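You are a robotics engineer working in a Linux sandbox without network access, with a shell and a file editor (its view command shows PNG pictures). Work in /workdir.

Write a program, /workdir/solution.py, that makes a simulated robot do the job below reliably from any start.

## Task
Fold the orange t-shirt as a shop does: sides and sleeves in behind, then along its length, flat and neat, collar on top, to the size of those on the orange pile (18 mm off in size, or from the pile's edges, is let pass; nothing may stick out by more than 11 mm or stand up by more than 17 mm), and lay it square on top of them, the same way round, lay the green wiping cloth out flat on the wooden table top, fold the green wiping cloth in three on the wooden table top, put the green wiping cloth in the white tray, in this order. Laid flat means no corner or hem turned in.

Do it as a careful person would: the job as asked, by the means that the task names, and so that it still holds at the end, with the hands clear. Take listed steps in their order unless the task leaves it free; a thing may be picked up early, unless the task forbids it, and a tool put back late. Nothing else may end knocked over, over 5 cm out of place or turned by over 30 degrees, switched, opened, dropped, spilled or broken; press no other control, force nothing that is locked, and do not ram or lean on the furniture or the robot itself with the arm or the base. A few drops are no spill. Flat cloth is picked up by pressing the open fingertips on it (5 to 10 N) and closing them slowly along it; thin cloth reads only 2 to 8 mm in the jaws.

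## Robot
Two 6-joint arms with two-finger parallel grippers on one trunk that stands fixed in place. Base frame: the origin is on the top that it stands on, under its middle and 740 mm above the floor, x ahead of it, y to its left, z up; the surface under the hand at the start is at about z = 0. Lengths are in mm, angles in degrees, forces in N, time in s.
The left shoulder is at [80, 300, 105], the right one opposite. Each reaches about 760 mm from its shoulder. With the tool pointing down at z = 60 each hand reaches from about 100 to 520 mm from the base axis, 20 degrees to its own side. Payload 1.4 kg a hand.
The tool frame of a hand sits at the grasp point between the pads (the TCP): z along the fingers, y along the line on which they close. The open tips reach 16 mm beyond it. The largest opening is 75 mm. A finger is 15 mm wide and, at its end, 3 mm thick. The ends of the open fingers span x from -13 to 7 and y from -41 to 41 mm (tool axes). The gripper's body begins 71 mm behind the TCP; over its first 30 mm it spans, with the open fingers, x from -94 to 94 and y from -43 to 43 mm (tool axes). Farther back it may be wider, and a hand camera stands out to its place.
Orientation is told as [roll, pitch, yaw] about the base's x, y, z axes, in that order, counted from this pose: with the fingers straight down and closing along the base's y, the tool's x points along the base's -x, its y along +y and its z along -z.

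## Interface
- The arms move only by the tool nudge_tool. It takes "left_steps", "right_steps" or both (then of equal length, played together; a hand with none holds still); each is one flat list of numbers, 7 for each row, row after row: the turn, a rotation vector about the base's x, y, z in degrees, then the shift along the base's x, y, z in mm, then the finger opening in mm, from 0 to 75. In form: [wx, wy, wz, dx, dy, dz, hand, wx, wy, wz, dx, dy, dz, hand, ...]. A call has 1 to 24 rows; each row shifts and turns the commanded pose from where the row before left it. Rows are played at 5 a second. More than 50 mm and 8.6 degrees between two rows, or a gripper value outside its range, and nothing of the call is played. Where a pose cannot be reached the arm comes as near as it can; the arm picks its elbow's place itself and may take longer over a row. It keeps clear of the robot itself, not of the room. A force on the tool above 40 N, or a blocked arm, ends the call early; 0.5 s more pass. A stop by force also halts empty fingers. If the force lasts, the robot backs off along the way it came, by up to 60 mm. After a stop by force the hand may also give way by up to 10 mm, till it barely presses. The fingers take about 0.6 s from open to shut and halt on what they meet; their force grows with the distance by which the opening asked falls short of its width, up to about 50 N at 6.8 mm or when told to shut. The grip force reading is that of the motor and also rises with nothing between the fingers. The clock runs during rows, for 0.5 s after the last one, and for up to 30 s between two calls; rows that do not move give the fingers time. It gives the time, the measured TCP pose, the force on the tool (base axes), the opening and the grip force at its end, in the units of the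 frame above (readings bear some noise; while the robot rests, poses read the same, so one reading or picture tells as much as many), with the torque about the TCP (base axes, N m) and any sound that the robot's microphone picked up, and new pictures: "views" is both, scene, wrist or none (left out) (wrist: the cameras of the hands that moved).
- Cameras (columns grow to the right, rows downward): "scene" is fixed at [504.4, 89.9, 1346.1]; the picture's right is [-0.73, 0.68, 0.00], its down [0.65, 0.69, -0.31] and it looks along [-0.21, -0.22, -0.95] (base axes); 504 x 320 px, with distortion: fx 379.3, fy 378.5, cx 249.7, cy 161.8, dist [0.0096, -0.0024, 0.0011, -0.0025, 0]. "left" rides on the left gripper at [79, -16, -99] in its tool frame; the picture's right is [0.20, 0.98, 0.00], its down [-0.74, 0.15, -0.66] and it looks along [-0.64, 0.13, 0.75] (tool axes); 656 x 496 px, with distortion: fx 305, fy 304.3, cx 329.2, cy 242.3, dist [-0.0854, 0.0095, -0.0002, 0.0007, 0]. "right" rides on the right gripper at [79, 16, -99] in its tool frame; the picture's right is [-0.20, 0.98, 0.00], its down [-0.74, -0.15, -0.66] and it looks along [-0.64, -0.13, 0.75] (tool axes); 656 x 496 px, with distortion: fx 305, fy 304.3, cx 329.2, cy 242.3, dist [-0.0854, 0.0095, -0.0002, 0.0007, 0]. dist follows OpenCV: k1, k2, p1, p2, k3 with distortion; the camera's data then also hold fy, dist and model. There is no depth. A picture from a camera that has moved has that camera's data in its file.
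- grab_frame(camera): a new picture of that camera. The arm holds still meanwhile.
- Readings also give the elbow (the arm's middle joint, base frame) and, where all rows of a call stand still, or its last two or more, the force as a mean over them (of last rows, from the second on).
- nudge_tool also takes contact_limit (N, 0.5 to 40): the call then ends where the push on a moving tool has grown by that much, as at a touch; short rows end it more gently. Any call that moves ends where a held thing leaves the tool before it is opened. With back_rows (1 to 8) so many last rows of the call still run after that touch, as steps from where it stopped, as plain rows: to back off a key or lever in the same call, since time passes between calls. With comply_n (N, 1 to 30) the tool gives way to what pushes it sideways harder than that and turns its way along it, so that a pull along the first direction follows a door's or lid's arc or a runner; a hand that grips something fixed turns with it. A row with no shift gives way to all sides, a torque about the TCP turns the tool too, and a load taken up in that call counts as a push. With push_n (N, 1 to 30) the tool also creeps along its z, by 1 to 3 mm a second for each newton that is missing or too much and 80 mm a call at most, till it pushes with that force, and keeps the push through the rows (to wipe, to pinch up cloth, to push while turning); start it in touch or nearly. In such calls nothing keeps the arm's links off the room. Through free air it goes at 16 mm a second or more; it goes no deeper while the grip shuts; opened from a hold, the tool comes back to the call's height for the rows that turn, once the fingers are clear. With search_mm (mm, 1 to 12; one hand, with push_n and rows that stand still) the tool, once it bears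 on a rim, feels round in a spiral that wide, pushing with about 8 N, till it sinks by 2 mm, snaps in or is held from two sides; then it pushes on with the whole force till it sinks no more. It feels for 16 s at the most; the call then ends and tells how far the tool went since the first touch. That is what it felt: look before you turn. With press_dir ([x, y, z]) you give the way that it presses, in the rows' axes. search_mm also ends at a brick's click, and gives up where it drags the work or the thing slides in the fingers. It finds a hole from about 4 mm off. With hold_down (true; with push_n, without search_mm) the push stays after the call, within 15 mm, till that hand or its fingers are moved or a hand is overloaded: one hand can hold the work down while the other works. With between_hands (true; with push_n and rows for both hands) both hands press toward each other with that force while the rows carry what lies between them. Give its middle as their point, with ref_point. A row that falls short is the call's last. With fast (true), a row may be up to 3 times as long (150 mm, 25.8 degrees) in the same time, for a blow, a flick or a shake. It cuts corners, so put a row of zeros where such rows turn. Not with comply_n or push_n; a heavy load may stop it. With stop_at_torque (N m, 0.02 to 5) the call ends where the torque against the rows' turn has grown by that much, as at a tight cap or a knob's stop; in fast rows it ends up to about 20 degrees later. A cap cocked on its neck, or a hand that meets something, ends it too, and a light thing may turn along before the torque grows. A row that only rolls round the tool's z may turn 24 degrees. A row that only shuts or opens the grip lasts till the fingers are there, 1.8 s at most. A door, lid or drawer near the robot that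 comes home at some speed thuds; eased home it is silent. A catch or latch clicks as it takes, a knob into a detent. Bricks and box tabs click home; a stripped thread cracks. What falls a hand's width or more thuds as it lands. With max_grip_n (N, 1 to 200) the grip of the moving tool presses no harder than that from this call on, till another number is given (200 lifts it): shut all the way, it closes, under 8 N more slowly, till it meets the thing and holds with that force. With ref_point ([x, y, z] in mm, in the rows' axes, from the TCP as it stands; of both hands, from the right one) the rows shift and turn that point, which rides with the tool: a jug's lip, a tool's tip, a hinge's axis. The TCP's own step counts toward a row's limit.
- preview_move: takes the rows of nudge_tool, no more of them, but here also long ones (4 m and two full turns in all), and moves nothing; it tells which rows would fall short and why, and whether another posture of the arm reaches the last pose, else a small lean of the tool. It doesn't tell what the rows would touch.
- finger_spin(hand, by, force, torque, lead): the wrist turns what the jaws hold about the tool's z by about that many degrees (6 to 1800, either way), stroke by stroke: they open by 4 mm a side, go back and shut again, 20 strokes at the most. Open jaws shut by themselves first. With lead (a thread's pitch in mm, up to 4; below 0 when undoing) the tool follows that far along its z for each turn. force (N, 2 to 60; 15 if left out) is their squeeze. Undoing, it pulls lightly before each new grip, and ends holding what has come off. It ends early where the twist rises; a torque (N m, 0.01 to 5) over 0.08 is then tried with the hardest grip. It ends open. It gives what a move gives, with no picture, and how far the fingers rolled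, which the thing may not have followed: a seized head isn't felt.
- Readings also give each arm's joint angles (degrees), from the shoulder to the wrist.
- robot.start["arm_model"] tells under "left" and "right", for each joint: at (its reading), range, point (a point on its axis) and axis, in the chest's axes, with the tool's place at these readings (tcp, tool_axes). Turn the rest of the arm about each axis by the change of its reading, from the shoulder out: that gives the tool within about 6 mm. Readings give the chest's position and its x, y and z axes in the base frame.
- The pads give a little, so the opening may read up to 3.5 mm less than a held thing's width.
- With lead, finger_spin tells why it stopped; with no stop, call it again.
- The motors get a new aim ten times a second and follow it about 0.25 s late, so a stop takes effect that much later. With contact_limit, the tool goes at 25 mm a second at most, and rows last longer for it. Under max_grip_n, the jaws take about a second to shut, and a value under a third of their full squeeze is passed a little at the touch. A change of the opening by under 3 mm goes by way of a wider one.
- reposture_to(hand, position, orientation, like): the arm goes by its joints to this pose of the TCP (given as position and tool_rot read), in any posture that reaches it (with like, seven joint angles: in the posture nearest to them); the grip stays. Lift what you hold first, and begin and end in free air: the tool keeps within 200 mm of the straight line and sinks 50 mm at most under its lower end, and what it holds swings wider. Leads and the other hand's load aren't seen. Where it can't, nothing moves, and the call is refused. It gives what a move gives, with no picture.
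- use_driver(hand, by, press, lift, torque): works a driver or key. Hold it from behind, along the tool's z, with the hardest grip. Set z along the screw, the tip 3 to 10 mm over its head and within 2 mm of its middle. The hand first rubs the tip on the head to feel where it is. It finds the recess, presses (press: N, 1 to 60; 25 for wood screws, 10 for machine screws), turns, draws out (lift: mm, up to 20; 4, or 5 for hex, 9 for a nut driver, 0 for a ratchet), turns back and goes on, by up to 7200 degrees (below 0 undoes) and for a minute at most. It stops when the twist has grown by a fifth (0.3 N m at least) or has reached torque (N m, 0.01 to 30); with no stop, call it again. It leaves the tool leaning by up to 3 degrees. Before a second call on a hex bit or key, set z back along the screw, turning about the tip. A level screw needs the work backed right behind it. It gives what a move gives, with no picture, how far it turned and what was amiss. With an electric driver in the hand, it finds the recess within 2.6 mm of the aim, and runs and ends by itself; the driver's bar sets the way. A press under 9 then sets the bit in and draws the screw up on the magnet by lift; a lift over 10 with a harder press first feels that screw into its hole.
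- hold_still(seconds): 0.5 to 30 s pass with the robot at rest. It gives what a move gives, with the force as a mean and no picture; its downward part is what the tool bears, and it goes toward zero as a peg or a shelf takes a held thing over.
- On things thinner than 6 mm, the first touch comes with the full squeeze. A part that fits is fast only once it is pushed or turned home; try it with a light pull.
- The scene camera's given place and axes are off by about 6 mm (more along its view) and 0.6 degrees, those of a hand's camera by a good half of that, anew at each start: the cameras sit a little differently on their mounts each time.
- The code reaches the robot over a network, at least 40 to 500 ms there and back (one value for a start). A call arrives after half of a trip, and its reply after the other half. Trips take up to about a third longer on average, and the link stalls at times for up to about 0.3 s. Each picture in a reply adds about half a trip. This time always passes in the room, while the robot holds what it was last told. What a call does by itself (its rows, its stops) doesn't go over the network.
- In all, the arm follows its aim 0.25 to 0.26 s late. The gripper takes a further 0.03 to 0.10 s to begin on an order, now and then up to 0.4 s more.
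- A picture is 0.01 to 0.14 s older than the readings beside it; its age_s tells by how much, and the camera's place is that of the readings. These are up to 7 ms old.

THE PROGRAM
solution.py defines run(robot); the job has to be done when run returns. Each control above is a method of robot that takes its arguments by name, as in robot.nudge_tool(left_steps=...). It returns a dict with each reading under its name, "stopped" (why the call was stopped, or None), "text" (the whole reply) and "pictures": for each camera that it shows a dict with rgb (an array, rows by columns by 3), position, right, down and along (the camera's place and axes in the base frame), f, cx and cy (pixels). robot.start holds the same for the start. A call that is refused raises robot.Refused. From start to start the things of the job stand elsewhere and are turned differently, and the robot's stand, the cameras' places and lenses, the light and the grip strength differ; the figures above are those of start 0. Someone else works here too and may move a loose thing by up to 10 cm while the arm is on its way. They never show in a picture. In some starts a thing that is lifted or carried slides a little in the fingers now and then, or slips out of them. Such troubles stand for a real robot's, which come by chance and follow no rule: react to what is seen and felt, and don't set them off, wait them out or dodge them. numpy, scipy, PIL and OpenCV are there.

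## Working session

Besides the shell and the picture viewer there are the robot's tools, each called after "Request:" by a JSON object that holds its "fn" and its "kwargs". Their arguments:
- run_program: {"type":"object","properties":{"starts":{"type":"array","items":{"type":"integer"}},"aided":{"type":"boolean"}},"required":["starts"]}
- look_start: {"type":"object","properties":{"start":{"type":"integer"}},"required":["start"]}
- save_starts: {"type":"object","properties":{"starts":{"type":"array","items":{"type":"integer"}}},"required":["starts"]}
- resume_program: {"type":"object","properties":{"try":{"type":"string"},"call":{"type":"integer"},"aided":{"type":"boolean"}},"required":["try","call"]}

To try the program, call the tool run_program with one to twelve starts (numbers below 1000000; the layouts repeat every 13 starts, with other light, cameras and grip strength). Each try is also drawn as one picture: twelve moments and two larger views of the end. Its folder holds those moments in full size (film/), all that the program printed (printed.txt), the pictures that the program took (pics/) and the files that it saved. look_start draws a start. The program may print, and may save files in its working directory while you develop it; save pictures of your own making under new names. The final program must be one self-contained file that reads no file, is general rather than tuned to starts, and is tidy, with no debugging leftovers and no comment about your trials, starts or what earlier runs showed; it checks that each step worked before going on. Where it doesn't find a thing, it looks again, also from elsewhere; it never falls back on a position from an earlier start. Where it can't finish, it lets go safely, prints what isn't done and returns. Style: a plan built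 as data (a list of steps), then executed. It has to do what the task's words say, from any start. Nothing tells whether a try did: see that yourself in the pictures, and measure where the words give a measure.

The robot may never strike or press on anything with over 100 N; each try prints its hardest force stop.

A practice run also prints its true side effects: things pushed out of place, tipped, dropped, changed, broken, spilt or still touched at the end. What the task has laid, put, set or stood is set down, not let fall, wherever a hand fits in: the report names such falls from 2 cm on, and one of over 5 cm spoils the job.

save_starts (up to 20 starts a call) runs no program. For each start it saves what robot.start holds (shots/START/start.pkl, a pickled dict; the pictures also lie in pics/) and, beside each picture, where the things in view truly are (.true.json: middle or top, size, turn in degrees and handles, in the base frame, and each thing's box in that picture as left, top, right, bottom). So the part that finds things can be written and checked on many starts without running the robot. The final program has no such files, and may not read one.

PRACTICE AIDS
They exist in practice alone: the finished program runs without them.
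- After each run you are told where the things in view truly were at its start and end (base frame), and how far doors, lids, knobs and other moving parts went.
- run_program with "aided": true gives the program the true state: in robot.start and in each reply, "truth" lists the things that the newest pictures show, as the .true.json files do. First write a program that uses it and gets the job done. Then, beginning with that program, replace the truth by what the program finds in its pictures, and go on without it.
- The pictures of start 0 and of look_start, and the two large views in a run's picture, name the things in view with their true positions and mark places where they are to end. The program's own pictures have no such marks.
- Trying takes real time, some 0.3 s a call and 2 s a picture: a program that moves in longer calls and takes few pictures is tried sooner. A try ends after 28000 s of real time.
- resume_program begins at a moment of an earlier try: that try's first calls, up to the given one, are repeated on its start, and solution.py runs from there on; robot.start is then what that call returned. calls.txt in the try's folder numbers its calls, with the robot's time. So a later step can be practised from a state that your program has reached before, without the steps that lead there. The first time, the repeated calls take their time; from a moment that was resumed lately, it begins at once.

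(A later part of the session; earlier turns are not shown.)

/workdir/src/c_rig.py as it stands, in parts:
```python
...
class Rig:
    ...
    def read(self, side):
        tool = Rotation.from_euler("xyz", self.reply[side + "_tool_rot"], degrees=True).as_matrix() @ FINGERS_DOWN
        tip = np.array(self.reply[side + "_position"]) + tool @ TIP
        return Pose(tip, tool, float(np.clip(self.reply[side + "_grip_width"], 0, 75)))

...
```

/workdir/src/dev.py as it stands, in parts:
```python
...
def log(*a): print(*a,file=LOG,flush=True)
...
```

```bash
cd /workdir; cat > /tmp/ev.py <<'E'
import re,sys,glob,numpy as np
# green events: slips, tail reach, with context
for f in sorted(glob.glob(f'/workdir/runs/{sys.argv[1]}_start*/log.txt')):
    L=open(f).read().splitlines()
    for k,l in enumerate(L):
        if l.startswith('SETBACK') and 'shut on nothing' not in l:
            held=[x for x in L[:k] if ' held ' in x][-1]; prev=[x for x in L[:k] if re.match(r'(tail|taut|lay| *\d+ carry)',x)][-2:]
            sh=lambda x: re.sub(r' +',' ',re.sub(r' (err|rot|F)\[[^]]*\]','',x))[:95]
            print(f.split('/')[-2][9:],l[8:50],'<<',re.findall(r'\|(\w) .*? w([\d.]+)',held),*map(sh,prev),sep=' ; ')
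E
python3 /tmp/ev.py 020
```

```text
0 ; the cloth slipped from the fingers ; << ; [('l', '3.0')] ; lay 1 flips False slant 12 {'left': (-49, -12), 'right': (-78, -12)} ; 230 carry t=303.0 |l [ 213.6 -190. 385.8] w0.1 |r [ 258.1 -391.6 392.3] w1.7 
0 ; left hand out of reach, approached as far  ; << ; [('l', '1.8'), ('r', '0.9')] ; lay 1 flips True slant 73 {'left': (-85, 7), 'right': (-14, -64)} ; 242 carry t=318.4 |l [181.7 -8.8 107.6] w1.9 |r [361.3 -33.8 109.6] w0.9 left hand out of reach
0 ; the green cloth's tail is out of reach ; << ; [('r', '2.8')] ; 273 carry t=363.1 |r [ 274.7 -591.6 18.5] w2.7  ; tail [ 296. -212.] 386
1 ; stopped in row 14 (left hand): the held th ; << ; [('l', '0.8'), ('r', '1.7')] ; taut 275 252 ; 305 carry t=422.2 |l [ 389.9 -140.5 164.7] w0.8 |r [ 450.8 -386.6 169. ] w1.7 stopped in row 14
10 ; the green cloth's tail is out of reach ; << ; [('r', '1.9')] ; 169 carry t=266.6 |r [ 273.5 -591.4 21.7] w1.5  ; tail [ 470. -238.] 375
10 ; right hand out of reach, approached as far ; << ; [('l', '1.9')] ; 300 carry t=451.9 |l [ 193.8 -231.5 429.7] w1.9 |r [ 247.4 -441.8 484.8] w1.8  ; 301 carry t=453.2 |l [ 180.6 -217.7 396.7] w1.9 |r [ 224.7 -426. 427.1] w1.8 right hand out of 
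10 ; stopped in row 4 (right hand): the held th ; << ; [('r', '0.9')] ; tail [ 384. -204.] 376 ; 326 carry t=492.3 |r [ 346. -229.9 113.4] w1.1 
12 ; stopped in row 18 (left hand): the arm was ; << ; [('l', '2.7'), ('r', '4.8')] ;  76 carry t=145.2 |l [399.3 284.2 304.9] w2.4 |r [412.9 127.9 315.2] w3.1  ;  77 carry t=149.8 |l [592.8 300.7 110.6] w2.4 |r [600.3 152.1 109. ] w3.1 stopped in row 18 (le
2 ; the green cloth's tail is out of reach ; << ; [('r', '2.3')] ; 134 carry t=182.1 |r [ 273.2 -590.7 19.2] w2.3  ; tail [ 394. -212.] 410
2 ; the green cloth's tail is out of reach ; << ; [('r', '2.2')] ; 268 carry t=365.0 |r [ 275.1 -592. 21. ] w2.0  ; tail [ 364. -262.] 353
3 ; the green cloth's tail is out of reach ; << ; [('r', '2.1')] ;  36 carry t=62.5 |r [ 274.7 -591.3 19.5] w1.9  ; tail [ 434. -188.] 434
3 ; the cloth slipped from the fingers ; << ; [('l', '1.8'), ('r', '0.6')] ; lay -1 flips False slant 2 {'left': (-79, 1), 'right': (-76, -2)} ; 354 carry t=426.6 |l [642.3 -92.6 385.5] w1.8 |r [ 682. -280.9 391.5] w0.6 
4 ; stopped in row 4 (left hand): the held thi ; << ; [('l', '0.1'), ('r', '1.6')] ; taut 446 431 ; 203 carry t=314.3 |l [ 204.3 -216.4 244.7] w0.1 |r [ 293.7 -635.1 236.2] w1.6 stopped in row 4 
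4 ; stopped in row 4 (right hand): the held th ; << ; [('r', '1.3')] ; 203 carry t=314.3 |l [ 204.3 -216.4 244.7] w0.1 |r [ 293.7 -635.1 236.2] w1.6 stopped in row 4  ; 219 carry t=335.4 |r [ 215.5 -368.5 118.5] w1.1 
5 ; the green cloth's tail is out of reach ; << ; [('r', '2.3')] ; 156 carry t=235.4 |r [ 275.6 -593.9 18.1] w2.8  ; tail [ 416. -198.] 399
5 ; the green cloth's tail is out of reach ; << ; [('r', '2.3')] ; 172 carry t=263.8 |r [ 270.3 -587.9 21.1] w2.2  ; tail [ 454. -210.] 398
5 ; the green cloth's tail is out of reach ; << ; [('r', '1.6')] ; 200 carry t=306.0 |r [ 274.2 -591.2 22.7] w1.5  ; tail [ 448. -210.] 397
5 ; the green cloth's tail is out of reach ; << ; [('r', '1.7')] ; 216 carry t=329.7 |r [ 275.8 -590.9 21.3] w1.7  ; tail [ 434. -202.] 398
5 ; the green cloth shows no corner next to th ; << ; [('l', '1.9')] ; taut 431 432 ; 250 carry t=379.0 |l [ 496.3 -120.2 27.8] w1.9 |r [ 596. -552.1 32.5] w1.8 
7 ; the cloth is not where it was seen ; << ; [('l', '2.7'), ('r', '4.1')] ;  44 carry t=64.3 |l [538.3 -79. 96.3] w2.7 |r [ 602.6 -228.6 95.9] w3.7  ;  47 carry t=66.5 |l [598.2 -59.7 39.7] w2.7 |r [ 645.7 -216. 38.4] w3.7 
8 ; stopped in row 1 (left hand): the held thi ; << ; [('l', '0.1'), ('r', '1.7')] ; lay 1 flips False slant -19 {'left': (-40, 19), 'right': (-54, 19)} ;  72 carry t=120.8 |l [ 319.5 -244.9 24.9] w0.1 |r [ 274.4 -591.8 21.9] w1.7 stopped in row 1 (l
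8 ; stopped in row 4 (right hand): the held th ; << ; [('r', '1.4')] ; 124 carry t=201.6 |l [ 504.4 -117.9 29.3] w3.7 |r [ 585.3 -493.1 26.4] w1.7  ; 135 carry t=218.0 |r [ 582.8 -465.7 118.5] w1.4 
8 ; the green cloth shows no corner next to th ; << ; [('l', '1.8')] ; taut 433 424 ; 323 carry t=508.4 |l [ 503.5 -116.5 28.5] w1.2 |r [ 590.8 -529.3 28.2] w1.8 
8 ; stopped in row 14 (left hand): the held th ; << ; [('l', '0.1'), ('r', '1.5')] ; lay 1 flips True slant -53 {'left': (-58, -20), 'right': (-105, 27)} ; 347 carry t=544.9 |l [ 196.5 -191.6 394.2] w0.1 |r [ 254.7 -442.3 428.7] w1.5 stopped in row 14
8 ; the green cloth's tail is out of reach ; << ; [('r', '2.4')] ; 376 carry t=592.1 |r [ 273.9 -591.3 19.6] w1.5  ; tail [ 374. -228.] 377
9 ; the cloth slipped from the fingers ; << ; [('l', '0.8')] ; lay 1 flips True slant -11 {'left': (-86, 8), 'right': (-83, 5)} ; 364 carry t=531.7 |l [ 197.1 -215.2 428.2] w0.7 |r [ 273.5 -404. 453.8] w0.5 
```

```bash
cd /workdir && wc -l src/*.py && cat src/c_rig.py
```

```text
   164 src/a_kin.py
    61 src/b_cam.py
   224 src/c_rig.py
   303 src/d_see.py
   101 src/dev.py
    21 src/e10.py
    24 src/e11.py
    74 src/e12.py
    15 src/e13.py
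    15 src/e14.py
    56 src/e2.py
    40 src/e3.py
    40 src/e4.py
    69 src/e5.py
    47 src/e6.py
    12 src/e7.py
    67 src/e8.py
    15 src/e9.py
   308 src/e_hand.py
   263 src/f_shirt.py
   343 src/g_green.py
    64 src/h_plan.py
    90 src/x1.py
   101 src/x2.py
  2517 total


# ------------------------------------------------------------------ motion

HULL = np.array([(x, y, z) for x in (-86, -40, 6) for y in (-48, 0, 48) for z in (-71, -101)]
                + [(x, y, z) for x in (60, 96) for y in (-36, 0, 36) for z in (-82, -120)], float)


class Pose:
    def __init__(self, tip, tool, opening=None):
        self.tip, self.tool, self.opening = np.array(tip, float), np.array(tool, float), opening

    @property
    def tcp(self):
        return self.tip - self.tool @ TIP

    def shifted(self, by, opening=None):
        return Pose(self.tip + by, self.tool, self.opening if opening is None else opening)

    def toward(self, other, share):
        spin = Rotation.from_rotvec(turn_between(self.tool, other.tool) * share, degrees=True).as_matrix()
        return Pose(self.tip + (other.tip - self.tip) * share, spin @ self.tool,
                    self.opening + (other.opening - self.opening) * share)


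class Offsets:
    """How far the scene camera's map lies from each hand's readings, learnt from the hand cameras.

    A Gaussian process: both hands share the scene camera's error, and each adds its own.
    """

    MIDDLE = np.array([400.0, -200.0])

    def __init__(self):
        self.samples = []

    def add(self, side, xy, shift):
        self.samples.append((side, np.array(xy), np.array(shift)))

    def covariance(self, side_a, a, side_b, b):
        linear = 0.018 ** 2 * ((a - self.MIDDLE) @ (b - self.MIDDLE))
        own = 5 ** 2 + linear + 3 ** 2 * math.exp(-np.sum((a - b) ** 2) / (2 * 150 ** 2))
        return 12 ** 2 + linear + (side_a == side_b) * own

    def at(self, side, xy):
        """The shift from reading to map there, and how unsure it is."""
        if not self.samples:
            return np.zeros(2), 18.0
        xy = np.array(xy[:2], float)
        known = np.array([[self.covariance(*a[:2], *b[:2]) for b in self.samples] for a in self.samples])
        link = np.array([self.covariance(side, xy, *a[:2]) for a in self.samples])
        weights = np.linalg.solve(known + 9 * np.eye(len(link)), link)
        doubt = max(self.covariance(side, xy, side, xy) - weights @ link, 0)
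        return weights @ np.array([a[2] for a in self.samples]), math.sqrt(doubt + 25)

    def to_arm(self, side, xy):
        return np.array(xy[:2]) - self.at(side, xy)[0]


PARKED = {"left": 0.0, "right": -85.0}
PARKED_AHEAD = {"left": 0.0, "right": 35.0}
PARKED_RIGHT = {"left": -70.0, "right": -85.0}
LOOKOUTS = (("left", (400, 200)), ("right", (420, -230)), ("right", (230, -540)))


class Rig:
    """Both arms: keeps the commanded poses and turns paths into rows."""

    def __init__(self, robot):
        self.robot, self.reply = robot, dict(robot.start)
        self.arms = {side: Arm(side, robot.start) for side in SIDES}
        self.aim = {side: self.read(side) for side in SIDES}
        self.adrift = set()
        self.offsets = Offsets()
        self.obstacles = {}
        self.scene = None

    def read(self, side):
        tool = Rotation.from_euler("xyz", self.reply[side + "_tool_rot"], degrees=True).as_matrix() @ FINGERS_DOWN
        tip = np.array(self.reply[side + "_position"]) + tool @ TIP
        return Pose(tip, tool, float(np.clip(self.reply[side + "_grip_width"], 0, 75)))

    def rows_along(self, paths, speed, grip_speed):
        """One pose a row for each hand; the hands pass their waypoints together."""
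        def between(starts, goals, shift, spin, opening):
            count = max(max(np.linalg.norm(goal.tcp - starts[side].tcp) / shift, abs(goal.opening - starts[side].opening) / opening,
                            np.linalg.norm(turn_between(starts[side].tool, goal.tool)) / spin, 1) for side, goal in goals.items())
            count = math.ceil(count - 1e-6)
            return [{side: starts[side].toward(goal, (n + 1) / count) for side, goal in goals.items()} for n in range(count)]

        last = {side: self.aim[side] for side in paths}
        rows = [last]
        for k in range(max(map(len, paths.values()))):
            goals = {side: path[min(k, len(path) - 1)] for side, path in paths.items()}
            goals = {side: Pose(goal.tip, goal.tool, last[side].opening if goal.opening is None else goal.opening)
                     for side, goal in goals.items()}
            for row in between(last, goals, min(speed / 5, 120), np.clip(speed / 25, 8, 20), grip_speed / 5):
                reached = {side: Pose(*self.arms[side].nearest(pose.tip, pose.tool), pose.opening) for side, pose in row.items()}
                rows += between(rows[-1], reached, 145, 25, 80)
            last = goals
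        return {side: [row[side] for row in rows[1:]] for side in paths}

    def move(self, paths, speed=200.0, grip_speed=150.0, **options):
        """Plays the waypoints of one hand or both. Tells why it stopped early, else None."""
        rows, self.scene = self.rows_along(paths, speed, grip_speed), None
        count = len(next(iter(rows.values())))
        for first in range(0, count, 24):
            steps = {}
            for side in rows:
                poses = [self.aim[side]] + rows[side][first:first + 24]
                steps[side + "_steps"] = [[*turn_between(a.tool, b.tool), *(b.tcp - a.tcp), min(max(b.opening, 0), 75)]
                                          for a, b in zip(poses, poses[1:])]
                self.aim[side] = poses[-1]
            table = np.vstack(list(steps.values()))
            extra = dict(options)
            if np.linalg.norm(table[:, :3], axis=1).max() > 8.5 or np.linalg.norm(table[:, 3:6], axis=1).max() > 49.5:
                extra["fast"] = True
            self.reply = self.robot.nudge_tool(**{k: [float(v) for row in t for v in row] for k, t in steps.items()}, **extra)
            short = [line for line in self.reply["text"].splitlines() if "out of reach" in line]
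            if self.reply["stopped"] or short:
                for side in rows:
                    here = self.read(side)
                    self.aim[side] = Pose(here.tip, here.tool, self.aim[side].opening)
                self.adrift |= set(rows)
                return self.reply["stopped"] or short[0]
        return None

    def pose(self, side, xy, z, heading=None, opening=None, lean=0.0, roll=0.0):
        """A pose with the fingers as steep as the arm allows, but leaning by at least `lean`."""
        arm, tip = self.arms[side], at_height(xy, z)
        heading = arm.outward(tip) if heading is None else heading
        return Pose(tip, tool_axes(heading, arm.easy_lean(tip, heading, roll, lean), roll), opening)

    def headroom(self, side, pose):
        """How far the gripper's body and camera are above the table and the obstacles, which are blocks with their heights."""
        hull = pose.tcp + HULL @ pose.tool.T
        xy, floor = hull[:, :2] + self.offsets.at(side, pose.tip)[0], np.zeros(len(hull))
        for block, top in self.obstacles.items():
            gap = (np.abs(block.frame.local(xy)) - [block.length / 2, block.width / 2]).max(axis=1)
            floor = np.maximum(floor, top - 2.5 * np.maximum(gap - 6, 0))
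        return (hull[:, 2] - floor).min()

    def tilted(self, side, xy, z, tool, opening=None):
        """A pose with the given axes, tilted as far as its reach demands and raised as far as obstacles do."""
        tip = at_height(xy, z)
        for share in (0.7, 1.0):
            pose = Pose(tip, self.arms[side].eased(tip, tool), opening)
            tip = tip + share * max(14 - self.headroom(side, pose), 0) * UP
        return Pose(tip, pose.tool, opening)

    def contact(self, side, xy):
        """What the tip's height reads when it touches the table; the arm sags as it stretches."""
        return 2 + 6 * (np.linalg.norm(np.asarray(xy)[:2] - self.arms[side].base[:2]) / 600) ** 2

    def droop(self, pose):
        """How a leaning hand hangs in the play of its joints, unseen by the readings: a turn in the tool's axes."""
        pull = np.cross(pose.tool[:, 2], -UP)
        return pose.tool.T @ unit(pull) * 3.5 * math.tanh(np.linalg.norm(pull) / 0.25)

    def pressing(self, side, pose, newtons, sideways=(0, 0)):
        return Pose(*self.arms[side].pushing(pose.tip, pose.tool, at_height(sideways, -newtons)), pose.opening)

    def by_joints(self, side, start, goal, count):
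        """Waypoints from one pose to another, straight in the joints, which keeps them within reach."""
        arm = self.arms[side]
        q0, q1 = arm.solve(start.tip, start.tool)[0], arm.solve(goal.tip, goal.tool)[0]
        return [Pose(*arm.frames(q0 + (q1 - q0) * (k + 1) / count)[2:], goal.opening) for k in range(count)]

    def travel(self, goals, **options):
        """Free moves from poses above the work to others."""
        count = 1
        for side, goal in goals.items():
            arm, start = self.arms[side], self.aim[side]
            swing = np.abs(arm.solve(goal.tip, goal.tool)[0] - arm.solve(start.tip, start.tool)[0]).max()
            count = max(count, math.ceil(np.linalg.norm(goal.tip - start.tip) / 80), math.ceil(swing / 16))
        paths = {side: self.by_joints(side, self.aim[side], goal, count) for side, goal in goals.items()}
        return self.move(paths, speed=600, grip_speed=400, **options)

    def park(self, headings=PARKED):
        """Draws the arms back from the table's middle, out of the scene camera's way."""
        goals = {side: self.pose(side, self.arms[side].base[:2] + 200 * along(heading), 200) for side, heading in headings.items()}
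        goals = {side: goal for side, goal in goals.items() if np.linalg.norm(goal.tip - self.aim[side].tip) > 1}
        if goals:
            self.travel(goals)
        for side in self.adrift & set(goals):
            goal = goals[side]
            joints = np.insert(self.arms[side].solve(goal.tip, goal.tool)[0], 2, 0.0)
            angles = Rotation.from_matrix(goal.tool @ FINGERS_DOWN).as_euler("xyz", degrees=True)
            self.reply = self.robot.reposture_to(hand=side, position=goal.tcp.tolist(), orientation=angles.tolist(),
                                                 like=joints.tolist())
            self.aim[side] = Pose(goal.tip, goal.tool, self.aim[side].opening)
            self.adrift.discard(side)

    def skeleton(self, side, pose):
        """Points along an arm's middle line, and on to its hand camera."""
        arm = self.arms[side]
        joints, axes, _, _ = arm.frames(arm.solve(pose.tip, pose.tool)[0])
        motor = joints[4] - 45 * axes[4] * arm.mirror[1, 1]
        chain = [*joints[1:5], motor, joints[4], pose.tip - 70 * pose.tool[:, 2], pose.tcp + pose.tool @ [55, 0, -100]]
        return np.vstack([np.linspace(a, b, 6) for a, b in zip(chain, chain[1:])])

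    def look(self, name):
        """A camera's picture; that of the scene is kept till an arm moves."""
        if name == "scene" and self.scene:
            return self.scene
        picture = Picture(self.robot.grab_frame(camera=name)["pictures"][name])
        if name in SIDES:
            picture.hide_gripper(self.read(name))
        else:
            self.scene = picture
            for side in SIDES:
                picture.hide_arm(self.skeleton(side, self.read(side)))
            report(self, picture)  #dev
        return picture

    def views(self, parking):
        """Pictures of the table: from the scene camera with the arms here and there, then from the hands held high."""
        for headings in [parking] + [other for other in (PARKED, PARKED_AHEAD, PARKED_RIGHT) if other is not parking]:
            self.park(headings)
            yield self.look("scene")
        for side, xy in LOOKOUTS:
            self.park()
            self.travel({side: self.pose(side, xy, 300, lean=30)})
            yield self.look(side)
```

```bash
cd /workdir && cat src/d_see.py src/b_cam.py
```

```text
# ------------------------------------------------------------------ seeing

TABLE = Grid((-80, 820), (-820, 480), 2.0)
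CLOTH_Z = 3.0
FINGER = [(x, y, z) for z, xs, ys in ((16, (4, -10), (0, 3)), (-55, (16, -42), (0, 26)), (-72, (16, -42), (0, 26)))
          for x in xs for y in ys]
GRIPPER_BODY = [(x, y, z) for x in (-40, 15) for y in (-52, 52) for z in (-72, -100)]


class Picture(Camera):
    """A camera's picture with its colours sorted: a score above zero means cloth of that colour."""

    def __init__(self, picture):
        super().__init__(picture)
        smooth = cv2.GaussianBlur(self.rgb.astype(np.float32), (0, 0), 0.6)
        logs = np.log(smooth + 6)
        self.bright = smooth.max(axis=2)
        self.red, self.yellow = logs[..., 0] - logs[..., 1], logs[..., 1] - logs[..., 2]
        warm = self.red[(self.bright > 70) & (self.yellow > 0.2) & (self.red > 0.05)]
        split = 0.38
        for _ in range(4):
            low, high = warm[warm < split], warm[warm >= split]
            if min(len(low), len(high)) > 500:
                split = float(np.clip((np.median(low) + np.median(high)) / 2, 0.32, 0.44))
        lit = np.percentile(self.bright[self.yellow > 0.2], 70) if len(warm) else 150
        split = split + 0.28 * np.maximum(1 - self.bright / lit, 0)
        self.wood = (self.red > -0.2) & (self.red < split) & (self.yellow > 0.1) & (self.bright > 35)
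        tone = np.median((self.red + self.yellow)[self.wood & (self.yellow > 0.22)]) if self.wood.any() else 0.5
        white = np.minimum(np.minimum(0.6 * tone - self.red - self.yellow, self.red + 0.2), self.bright / 80 - 1)
        orange = np.minimum(self.red - split, self.yellow - 0.25)
        enclosed = cv2.morphologyEx(cv2.morphologyEx((orange > 0).astype(np.uint8), cv2.MORPH_OPEN, disc(1)), cv2.MORPH_CLOSE, disc(12))
        printed = ndimage.binary_fill_holes(enclosed) & (cv2.dilate((white > -0.2 * tone).astype(np.uint8), disc(3)) > 0)
        self.score = {"orange": np.where(printed, np.maximum(orange, 0.1), orange), "green": -0.2 - self.red, "white": white}
        self.hidden = np.zeros(self.wood.shape, np.uint8)

    def hide_gripper(self, pose):
        """Marks what the fingers and the gripper's body cover in a hand camera's picture."""
        parts = [[(x, sign * (pose.opening / 2 + y), z) for x, y, z in FINGER] for sign in (1, -1)] + [GRIPPER_BODY]
        for part in parts:
            pixels = self.project(pose.tcp + np.array(part) @ pose.tool.T)
            cv2.fillConvexPoly(self.hidden, cv2.convexHull(pixels[pixels[:, 0] > -5000].astype(np.int32)), 1)
        self.hidden = cv2.dilate(self.hidden, disc(14))

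    def mount_error(self, hand):
        """How far a hand camera sits from its given place, in the tool's axes, going by the fingertips; None if they are unclear."""
        normals, ends = [], []
        for sign in (1, -1):
            end, inside = (hand.tcp + hand.tool @ [x, sign * (hand.opening / 2 + y), z] for x, y, z in ((5, 1.5, 16), (-6, 5, -8)))
            expected, seed = self.project([end, inside])
            col, row = seed.astype(int)
            dark = self.bright < 0.6 * self.bright[row, col] + 0.4 * np.percentile(self.bright[row - 45:row + 45, col - 45:col + 45], 75)
            labels = ndimage.label(cv2.morphologyEx(dark.astype(np.uint8), cv2.MORPH_OPEN, disc(2)))[0]
            finger = np.argwhere((labels == labels[row, col]) & dark)[:, ::-1]
            near = finger[np.linalg.norm(finger - expected, axis=1) < 32]
            if len(near) < 100:
                return None
            reach = near @ unit(expected - seed)
            tip = near[reach > reach.max() - 2].mean(axis=0)
            if np.mean(np.linalg.norm(finger - tip, axis=1) < 10) * len(finger) > 125:
                return None
            ray = unit(self.rays(tip)[0])
            normals.append(np.eye(3) - np.outer(ray, ray))
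            ends.append(end)
        eye = np.linalg.solve(sum(normals), sum(normal @ end for normal, end in zip(normals, ends)))
        sound = np.linalg.norm(normals[0] @ (eye - ends[0])) < 0.5 and np.linalg.norm(eye - self.position) < 16
        return (eye - self.position) @ hand.tool if sound else None

    def hide_arm(self, skeleton):
        radii = 55 * self.focal[0] / np.linalg.norm(skeleton - self.position, axis=1)
        for pixel, radius in zip(self.project(skeleton), radii):
            cv2.circle(self.hidden, (int(pixel[0]), int(pixel[1])), int(radius), 1, -1)

    def mapped(self, mask, level):
        """A mask of the picture on the table map, without what the robot hides."""
        return TABLE.draw(self, (mask & (self.hidden == 0)).astype(np.uint8), level, cv2.INTER_NEAREST) > 0

    def patches(self, colour, level, least_area, within=True):
        """The areas of that colour on the table map, largest first."""
        mask = ((TABLE.draw(self, self.score[colour], level) > 0) & within).astype(np.uint8)
        labels, _ = ndimage.label(cv2.morphologyEx(mask, cv2.MORPH_OPEN, disc(1)))
        areas = np.bincount(labels.ravel())[1:] * TABLE.cell ** 2
        return [Patch(labels == k + 1, colour, level) for k in np.argsort(-areas) if areas[k] >= least_area]

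    def edge_pixels(self, colour):
        """Pixels where cloth of that colour borders on bare wood."""
        cloth = cv2.morphologyEx((self.score[colour] > 0).astype(np.uint8), cv2.MORPH_OPEN, disc(2))
        wood = cv2.morphologyEx((self.wood & (cloth == 0)).astype(np.uint8), cv2.MORPH_OPEN, disc(2))
        dark = cv2.dilate(((self.bright < 40) & (self.red < 0.45) & (cloth == 0)).astype(np.uint8), disc(5))
        rim = (cloth > cv2.erode(cloth, disc(1))) & (cv2.dilate(wood, disc(3)) > 0) & (dark == 0) & (self.hidden == 0)
        rows, cols = np.nonzero(rim)
        return np.column_stack([cols, rows]).astype(float)


def disc(radius):
    return cv2.getStructuringElement(cv2.MORPH_ELLIPSE, (2 * radius + 1, 2 * radius + 1))


class Patch:
    """A connected area on the table map."""

    pose = doubt = np.zeros(0)

    def __init__(self, mask, colour, level, grid=TABLE):
        self.mask, self.colour, self.level, self.grid = ndimage.binary_fill_holes(mask), colour, level, grid
        rows, cols = np.nonzero(self.mask)
        self.points = grid.to_base(np.column_stack([cols, rows]))
        self.area = len(rows) * grid.cell ** 2
        self.centre = self.points.mean(axis=0)
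        inside = self.mask.astype(np.uint8)
        contour = max(cv2.findContours(inside, cv2.RETR_EXTERNAL, cv2.CHAIN_APPROX_NONE)[0], key=len)
        self.outline = grid.to_base(contour[:, 0])
        inner, outer = (cv2.distanceTransform(m, cv2.DIST_L2, cv2.DIST_MASK_PRECISE) for m in (inside, 1 - inside))
        self.field = cv2.GaussianBlur(np.where(self.mask, 0.5 - inner, outer - 0.5).astype(float), (0, 0), 1.0) * grid.cell

    def hull(self):
        """The patch with its notches filled."""
        cells = cv2.convexHull(np.round(self.grid.to_cells(self.outline)).astype(np.int32))
        return Patch(cv2.fillConvexPoly(np.zeros(self.mask.shape, np.uint8), cells, 1) > 0, self.colour, self.level, self.grid)

    def outermost(self, heading):
        reach = self.outline @ along(heading)
        return self.outline[reach > reach.max() - 2].mean(axis=0)

    def distance(self, xy, eye=None, pose=None):
        """How far points lie outside the patch; below zero inside."""
        cells = self.grid.to_cells(np.reshape(xy, (-1, 2)))
        return ndimage.map_coordinates(self.field, [cells[:, 1], cells[:, 0]], order=1, mode="nearest")


class Frame:
    """A place and a heading on the table: u runs along the heading, v to its left."""

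    def __init__(self, origin, heading):
        self.origin, self.heading = np.array(origin, float), wrap(heading)
        self.axes = np.array([along(heading), along(heading + 90)])

    def local(self, xy):
        return (np.asarray(xy) - self.origin) @ self.axes.T

    def place(self, u, v):
        return self.origin + np.array([u, v]) @ self.axes


def fit_line(points):
    """Offset and slope of v over u through the points, heeding outliers little."""
    u, v = np.asarray(points, float).T
    weights = np.ones(len(u))
    for _ in range(6):
        slope, offset = np.polyfit(u, v, 1, w=weights)
        weights = 1 / np.sqrt(1 + ((v - offset - slope * u) / 3) ** 2)
    return offset, slope


def box_frame(patch, heading):
    """The middle and axis of a roughly oblong patch, within 45 degrees of `heading`, its length and its width."""
    centre, _, angle = cv2.minAreaRect(patch.outline.astype(np.float32))
    frame = Frame(centre, heading + wrap(angle - heading, 90))
    for _ in range(2):
        local = frame.local(patch.outline)
        low, high = local[:, 0].min(), local[:, 0].max()
        inset = min(35, (high - low) / 4)
        sides = local[(local[:, 0] > low + inset) & (local[:, 0] < high - inset)]
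        middle = (sides[:, 1].min() + sides[:, 1].max()) / 2
        left, right = fit_line(sides[sides[:, 1] > middle]), fit_line(sides[sides[:, 1] < middle])
        frame = Frame(frame.place((low + high) / 2, (left[0] + right[0]) / 2),
                      frame.heading + math.degrees((left[1] + right[1]) / 2))
    return frame, np.ptp(frame.local(patch.outline)[:, 0]), left[0] - right[0]


class Block:
    """An upright prism on the table whose outline is known and whose pose (x, y, heading) is sought."""

    doubt = np.array([25.0, 25.0, 8.0])

    def __init__(self, colour, half_outline, foot, level):
        half = np.array(half_outline, float)
        self.colour, self.foot, self.level = colour, foot, level
        self.shape, self.pose = np.vstack([half, half[::-1] * [1, -1]]), None
        self.length, self.width = np.ptp(self.shape, axis=0)

    @property
    def frame(self):
        return Frame(self.pose[:2], self.pose[2])

    def distance(self, xy, eye, pose):
        """How far points on the top's level lie outside the prism as it looks from the eye."""
        frame = Frame(pose[:2], pose[2])
        eye_xy = frame.local(eye[:2])
        foot = eye_xy + (self.shape - eye_xy) * (eye[2] - self.level) / (eye[2] - self.foot)
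        sides = spatial.ConvexHull(np.vstack([self.shape, foot])).equations
        return (frame.local(xy) @ sides[:, :2].T + sides[:, 2]).max(axis=1)

    def search(self, inside, outside, headings):
        """Takes the pose that best agrees with two masks of the table map; gives the share of it that was seen."""
        evidence = (inside.astype(np.float32) - outside)[::2, ::2]
        reach = int(np.linalg.norm(self.shape, axis=1).max() / (2 * TABLE.cell)) + 10
        best = -math.inf
        for heading in headings:
            cells = reach - (self.shape @ Frame((0, 0), heading).axes)[:, ::-1] / (2 * TABLE.cell)
            body = cv2.fillPoly(np.zeros((2 * reach + 1,) * 2, np.uint8), [np.round(cells).astype(np.int32)], 1)
            ring = cv2.dilate(body, disc(4)) - body
            votes = cv2.filter2D(evidence, -1, body - 0.5 * ring.astype(np.float32), borderType=cv2.BORDER_CONSTANT)
            row, col = np.unravel_index(np.argmax(votes), votes.shape)
            if votes[row, col] / body.sum() > best:
                best, self.pose = votes[row, col] / body.sum(), np.array([*TABLE.to_base([2 * col, 2 * row]), heading])
        return best


class Sighting:
    """The edges of one colour in a picture, as rays from a camera whose pose is only roughly known.

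    A hand camera's error is a shift, which takes the hand's readings to the map, and a turn in the tool's axes about its tip.
    """

    def __init__(self, picture, colour, hand=None, shift=(0, 0), spread=0.0, sag=0.0, skew=(0, 0, 0)):
        pixels = picture.edge_pixels(colour)
        self.rays = picture.rays(pixels) if len(pixels) else np.zeros((0, 3))
        self.position, self.spread, self.fit = picture.position, spread, 0.0
        self.pivot, self.axes = (picture.position, np.eye(3)) if hand is None else (hand.tip, hand.tool)
        self.error = np.array([*shift, -sag, *skew], float)
        self.doubt = np.full(6, 1e-3) if hand is None else np.array([spread, spread, 3.0, 1.7, 1.7, 3.0])

    @property
    def shift(self):
        return self.error[:2]

    def cast(self, level, error=None, chosen=slice(None)):
        """Where the rays meet a level, and the eye that they come from."""
        error = self.error if error is None else error
        spin = Rotation.from_rotvec(self.axes @ error[3:], degrees=True).as_matrix()
        eye, rays = self.pivot + error[:3] + spin @ (self.position - self.pivot), self.rays[chosen] @ spin.T
        return (eye + rays * ((level - eye[2]) / np.minimum(rays[:, 2:], -0.05)))[:, :2], eye


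def align(thing, sightings):
    """Fits sightings to a patch or a block; a block's pose is fitted with them. Sets each one's share that fits."""
    parts = []
    for sighting in sightings:
        points, eye = sighting.cast(thing.level)
        if len(points) >= 30:
            by_hand = sighting.spread > 0
            far = np.linalg.norm(points - sighting.pivot[:2], axis=1) * by_hand
            gate = 25 + 1.5 * sighting.spread + 0.1 * far
            chosen = np.nonzero((far < 260) & (np.abs(thing.distance(points, eye, thing.pose)) < gate))[0]
            if len(chosen) >= 30:
                chosen = chosen[::max(1, len(chosen) // 300)]
                parts.append((sighting, chosen, 1.5 + far[chosen] / 100 + 1.5 * (not by_hand)))
    if not parts:
        return

    def gaps(values, k):
        sighting, chosen, noise = parts[k]
        return thing.distance(*sighting.cast(thing.level, values[6 * k:6 * k + 6], chosen), values[6 * len(parts):]) / noise

    def misfit(values, reach):
        every = [gaps(values, k) for k in range(len(parts))]
        softened = [math.sqrt(40 / len(e)) * np.sign(e) * reach * np.sqrt(np.log1p((e / reach) ** 2)) for e in every]
        return np.concatenate(softened + [(values - prior) / doubt])

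    values = prior = np.concatenate([part[0].error for part in parts] + [thing.pose])
    doubt = np.concatenate([part[0].doubt for part in parts] + [thing.doubt])
    for reach in (8.0, 3.0, 1.5):
        values = optimize.least_squares(misfit, values, x_scale=doubt, max_nfev=20, args=(reach,)).x
    for k, (sighting, _, _) in enumerate(parts):
        sighting.error, sighting.fit = values[6 * k:6 * k + 6], float(np.mean(np.abs(gaps(values, k)) < 2))
    thing.pose = values[6 * len(parts):]


def shirt_frame(patch):
    """The mirror axis of a spread shirt, from the top of its shoulders toward its hem, and its misfit."""
    outline = patch.outline[::3]

    def misfit(v):
        frame = Frame(patch.centre + v[1] * along(v[0] + 90), v[0])
        return patch.distance(frame.origin + (frame.local(outline) * [1, -1]) @ frame.axes)

    start = min(np.arange(0, 180, 3.0), key=lambda heading: np.abs(misfit([heading, 0])).mean())
    fit = optimize.least_squares(misfit, [start, 0.0], loss="soft_l1", f_scale=3).x
    frame = Frame(patch.centre + fit[1] * along(fit[0] + 90), fit[0])
    local = frame.local(patch.outline)
    if local[np.argmax(np.abs(local[:, 1])), 0] > 0:
        frame = Frame(frame.origin, frame.heading + 180)
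    top = frame.local(patch.outline)[:, 0].min()
    return Frame(frame.place(top, 0), frame.heading), float(np.abs(misfit(fit)).mean())


def cuff_of(patch, frame, sign):
    """The outer tip and the lower corner of the sleeve on the side `sign` of the frame; None if it is not spread out."""
    local = frame.local(patch.outline) * [1, sign]
    body = np.median([side_of(patch, frame, u, sign) for u in np.linspace(0.6, 0.9, 7) * local[:, 0].max()])
    if local[:, 1].max() < max(body + 55, 225):
        return None
    sleeve = local[local[:, 1] > body + 20]
    tip, corner = sleeve[np.argmax(sleeve[:, 1])], sleeve[np.argmax(sleeve @ [1, 0.4])]
    return frame.place(*(tip * [1, sign])), frame.place(*(corner * [1, sign]))


def side_of(patch, frame, u, sign):
    """How far the patch reaches from the frame's axis at u, on the side `sign`."""
    local = frame.local(patch.outline)
    return (local[np.abs(local[:, 0] - u) < 8, 1] * sign).max(initial=-100)


# ----------------------------------------------------------------- cameras

class Camera:
    """One picture with the place and lens of the camera that took it."""

    def __init__(self, picture):
        self.rgb = np.ascontiguousarray(np.asarray(picture["rgb"], np.uint8))
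        self.position = np.array(picture["position"], float)
        axes = np.column_stack([picture["right"], picture["down"], picture["along"]])
        self.axes = Rotation.from_matrix(axes).as_matrix()
        self.focal = np.array([picture["f"], picture.get("fy", picture["f"])], float)
        self.centre = np.array([picture["cx"], picture["cy"]], float)
        self.dist = np.array(picture.get("dist", np.zeros(5)), float)

    def project(self, points):
        """Pixels of base-frame points; far outside the picture for points out of view."""
        local = (np.asarray(points, float) - self.position) @ self.axes
        depth = local[..., 2]
        x, y = (local[..., k] / np.maximum(depth, 1.0) for k in (0, 1))
        r2 = x * x + y * y
        k1, k2, p1, p2, k3 = self.dist
        gain = 1 + r2 * (k1 + r2 * (k2 + r2 * k3))
        bent = np.stack([x * gain + 2 * p1 * x * y + p2 * (r2 + 2 * x * x),
                         y * gain + p1 * (r2 + 2 * y * y) + 2 * p2 * x * y], -1)
        return np.where(((depth > 1) & (r2 < 4))[..., None], bent * self.focal + self.centre, -1e4)

    def rays(self, pixels):
        lens = np.array([[self.focal[0], 0, self.centre[0]], [0, self.focal[1], self.centre[1]], [0, 0, 1]])
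        flat = cv2.undistortPoints(np.asarray(pixels, float).reshape(-1, 1, 2), lens, self.dist).reshape(-1, 2)
        return np.column_stack([flat, np.ones(len(flat))]) @ self.axes.T

    def on_level(self, pixels, z=0.0):
        rays = self.rays(pixels)
        return (self.position + rays * ((z - self.position[2]) / rays[:, 2:]))[:, :2]


class Grid:
    """A map of a level: the picture's top is far from the robot, its left is the robot's left."""

    def __init__(self, x_range, y_range, cell):
        self.top, self.left, self.cell = x_range[1], y_range[1], cell
        self.shape = (int((x_range[1] - x_range[0]) / cell), int((y_range[1] - y_range[0]) / cell))

    def to_base(self, cols_rows):
        cols_rows = np.asarray(cols_rows, float)
        return np.stack([self.top - cols_rows[..., 1] * self.cell, self.left - cols_rows[..., 0] * self.cell], -1)

    def to_cells(self, xy):
        xy = np.asarray(xy, float)
        return np.stack([self.left - xy[..., 1], self.top - xy[..., 0]], -1) / self.cell

    def points(self):
        return self.to_base(np.stack(np.meshgrid(np.arange(self.shape[1]), np.arange(self.shape[0])), -1))

    def draw(self, camera, image, z=0.0, interpolation=cv2.INTER_LINEAR):
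        """What `image` (aligned with the camera's picture) shows on the level z."""
        xy = self.points()
        pixels = camera.project(np.dstack([xy, np.full(self.shape, float(z))])).astype(np.float32)
        return cv2.remap(image, pixels[..., 0], pixels[..., 1], interpolation)
```

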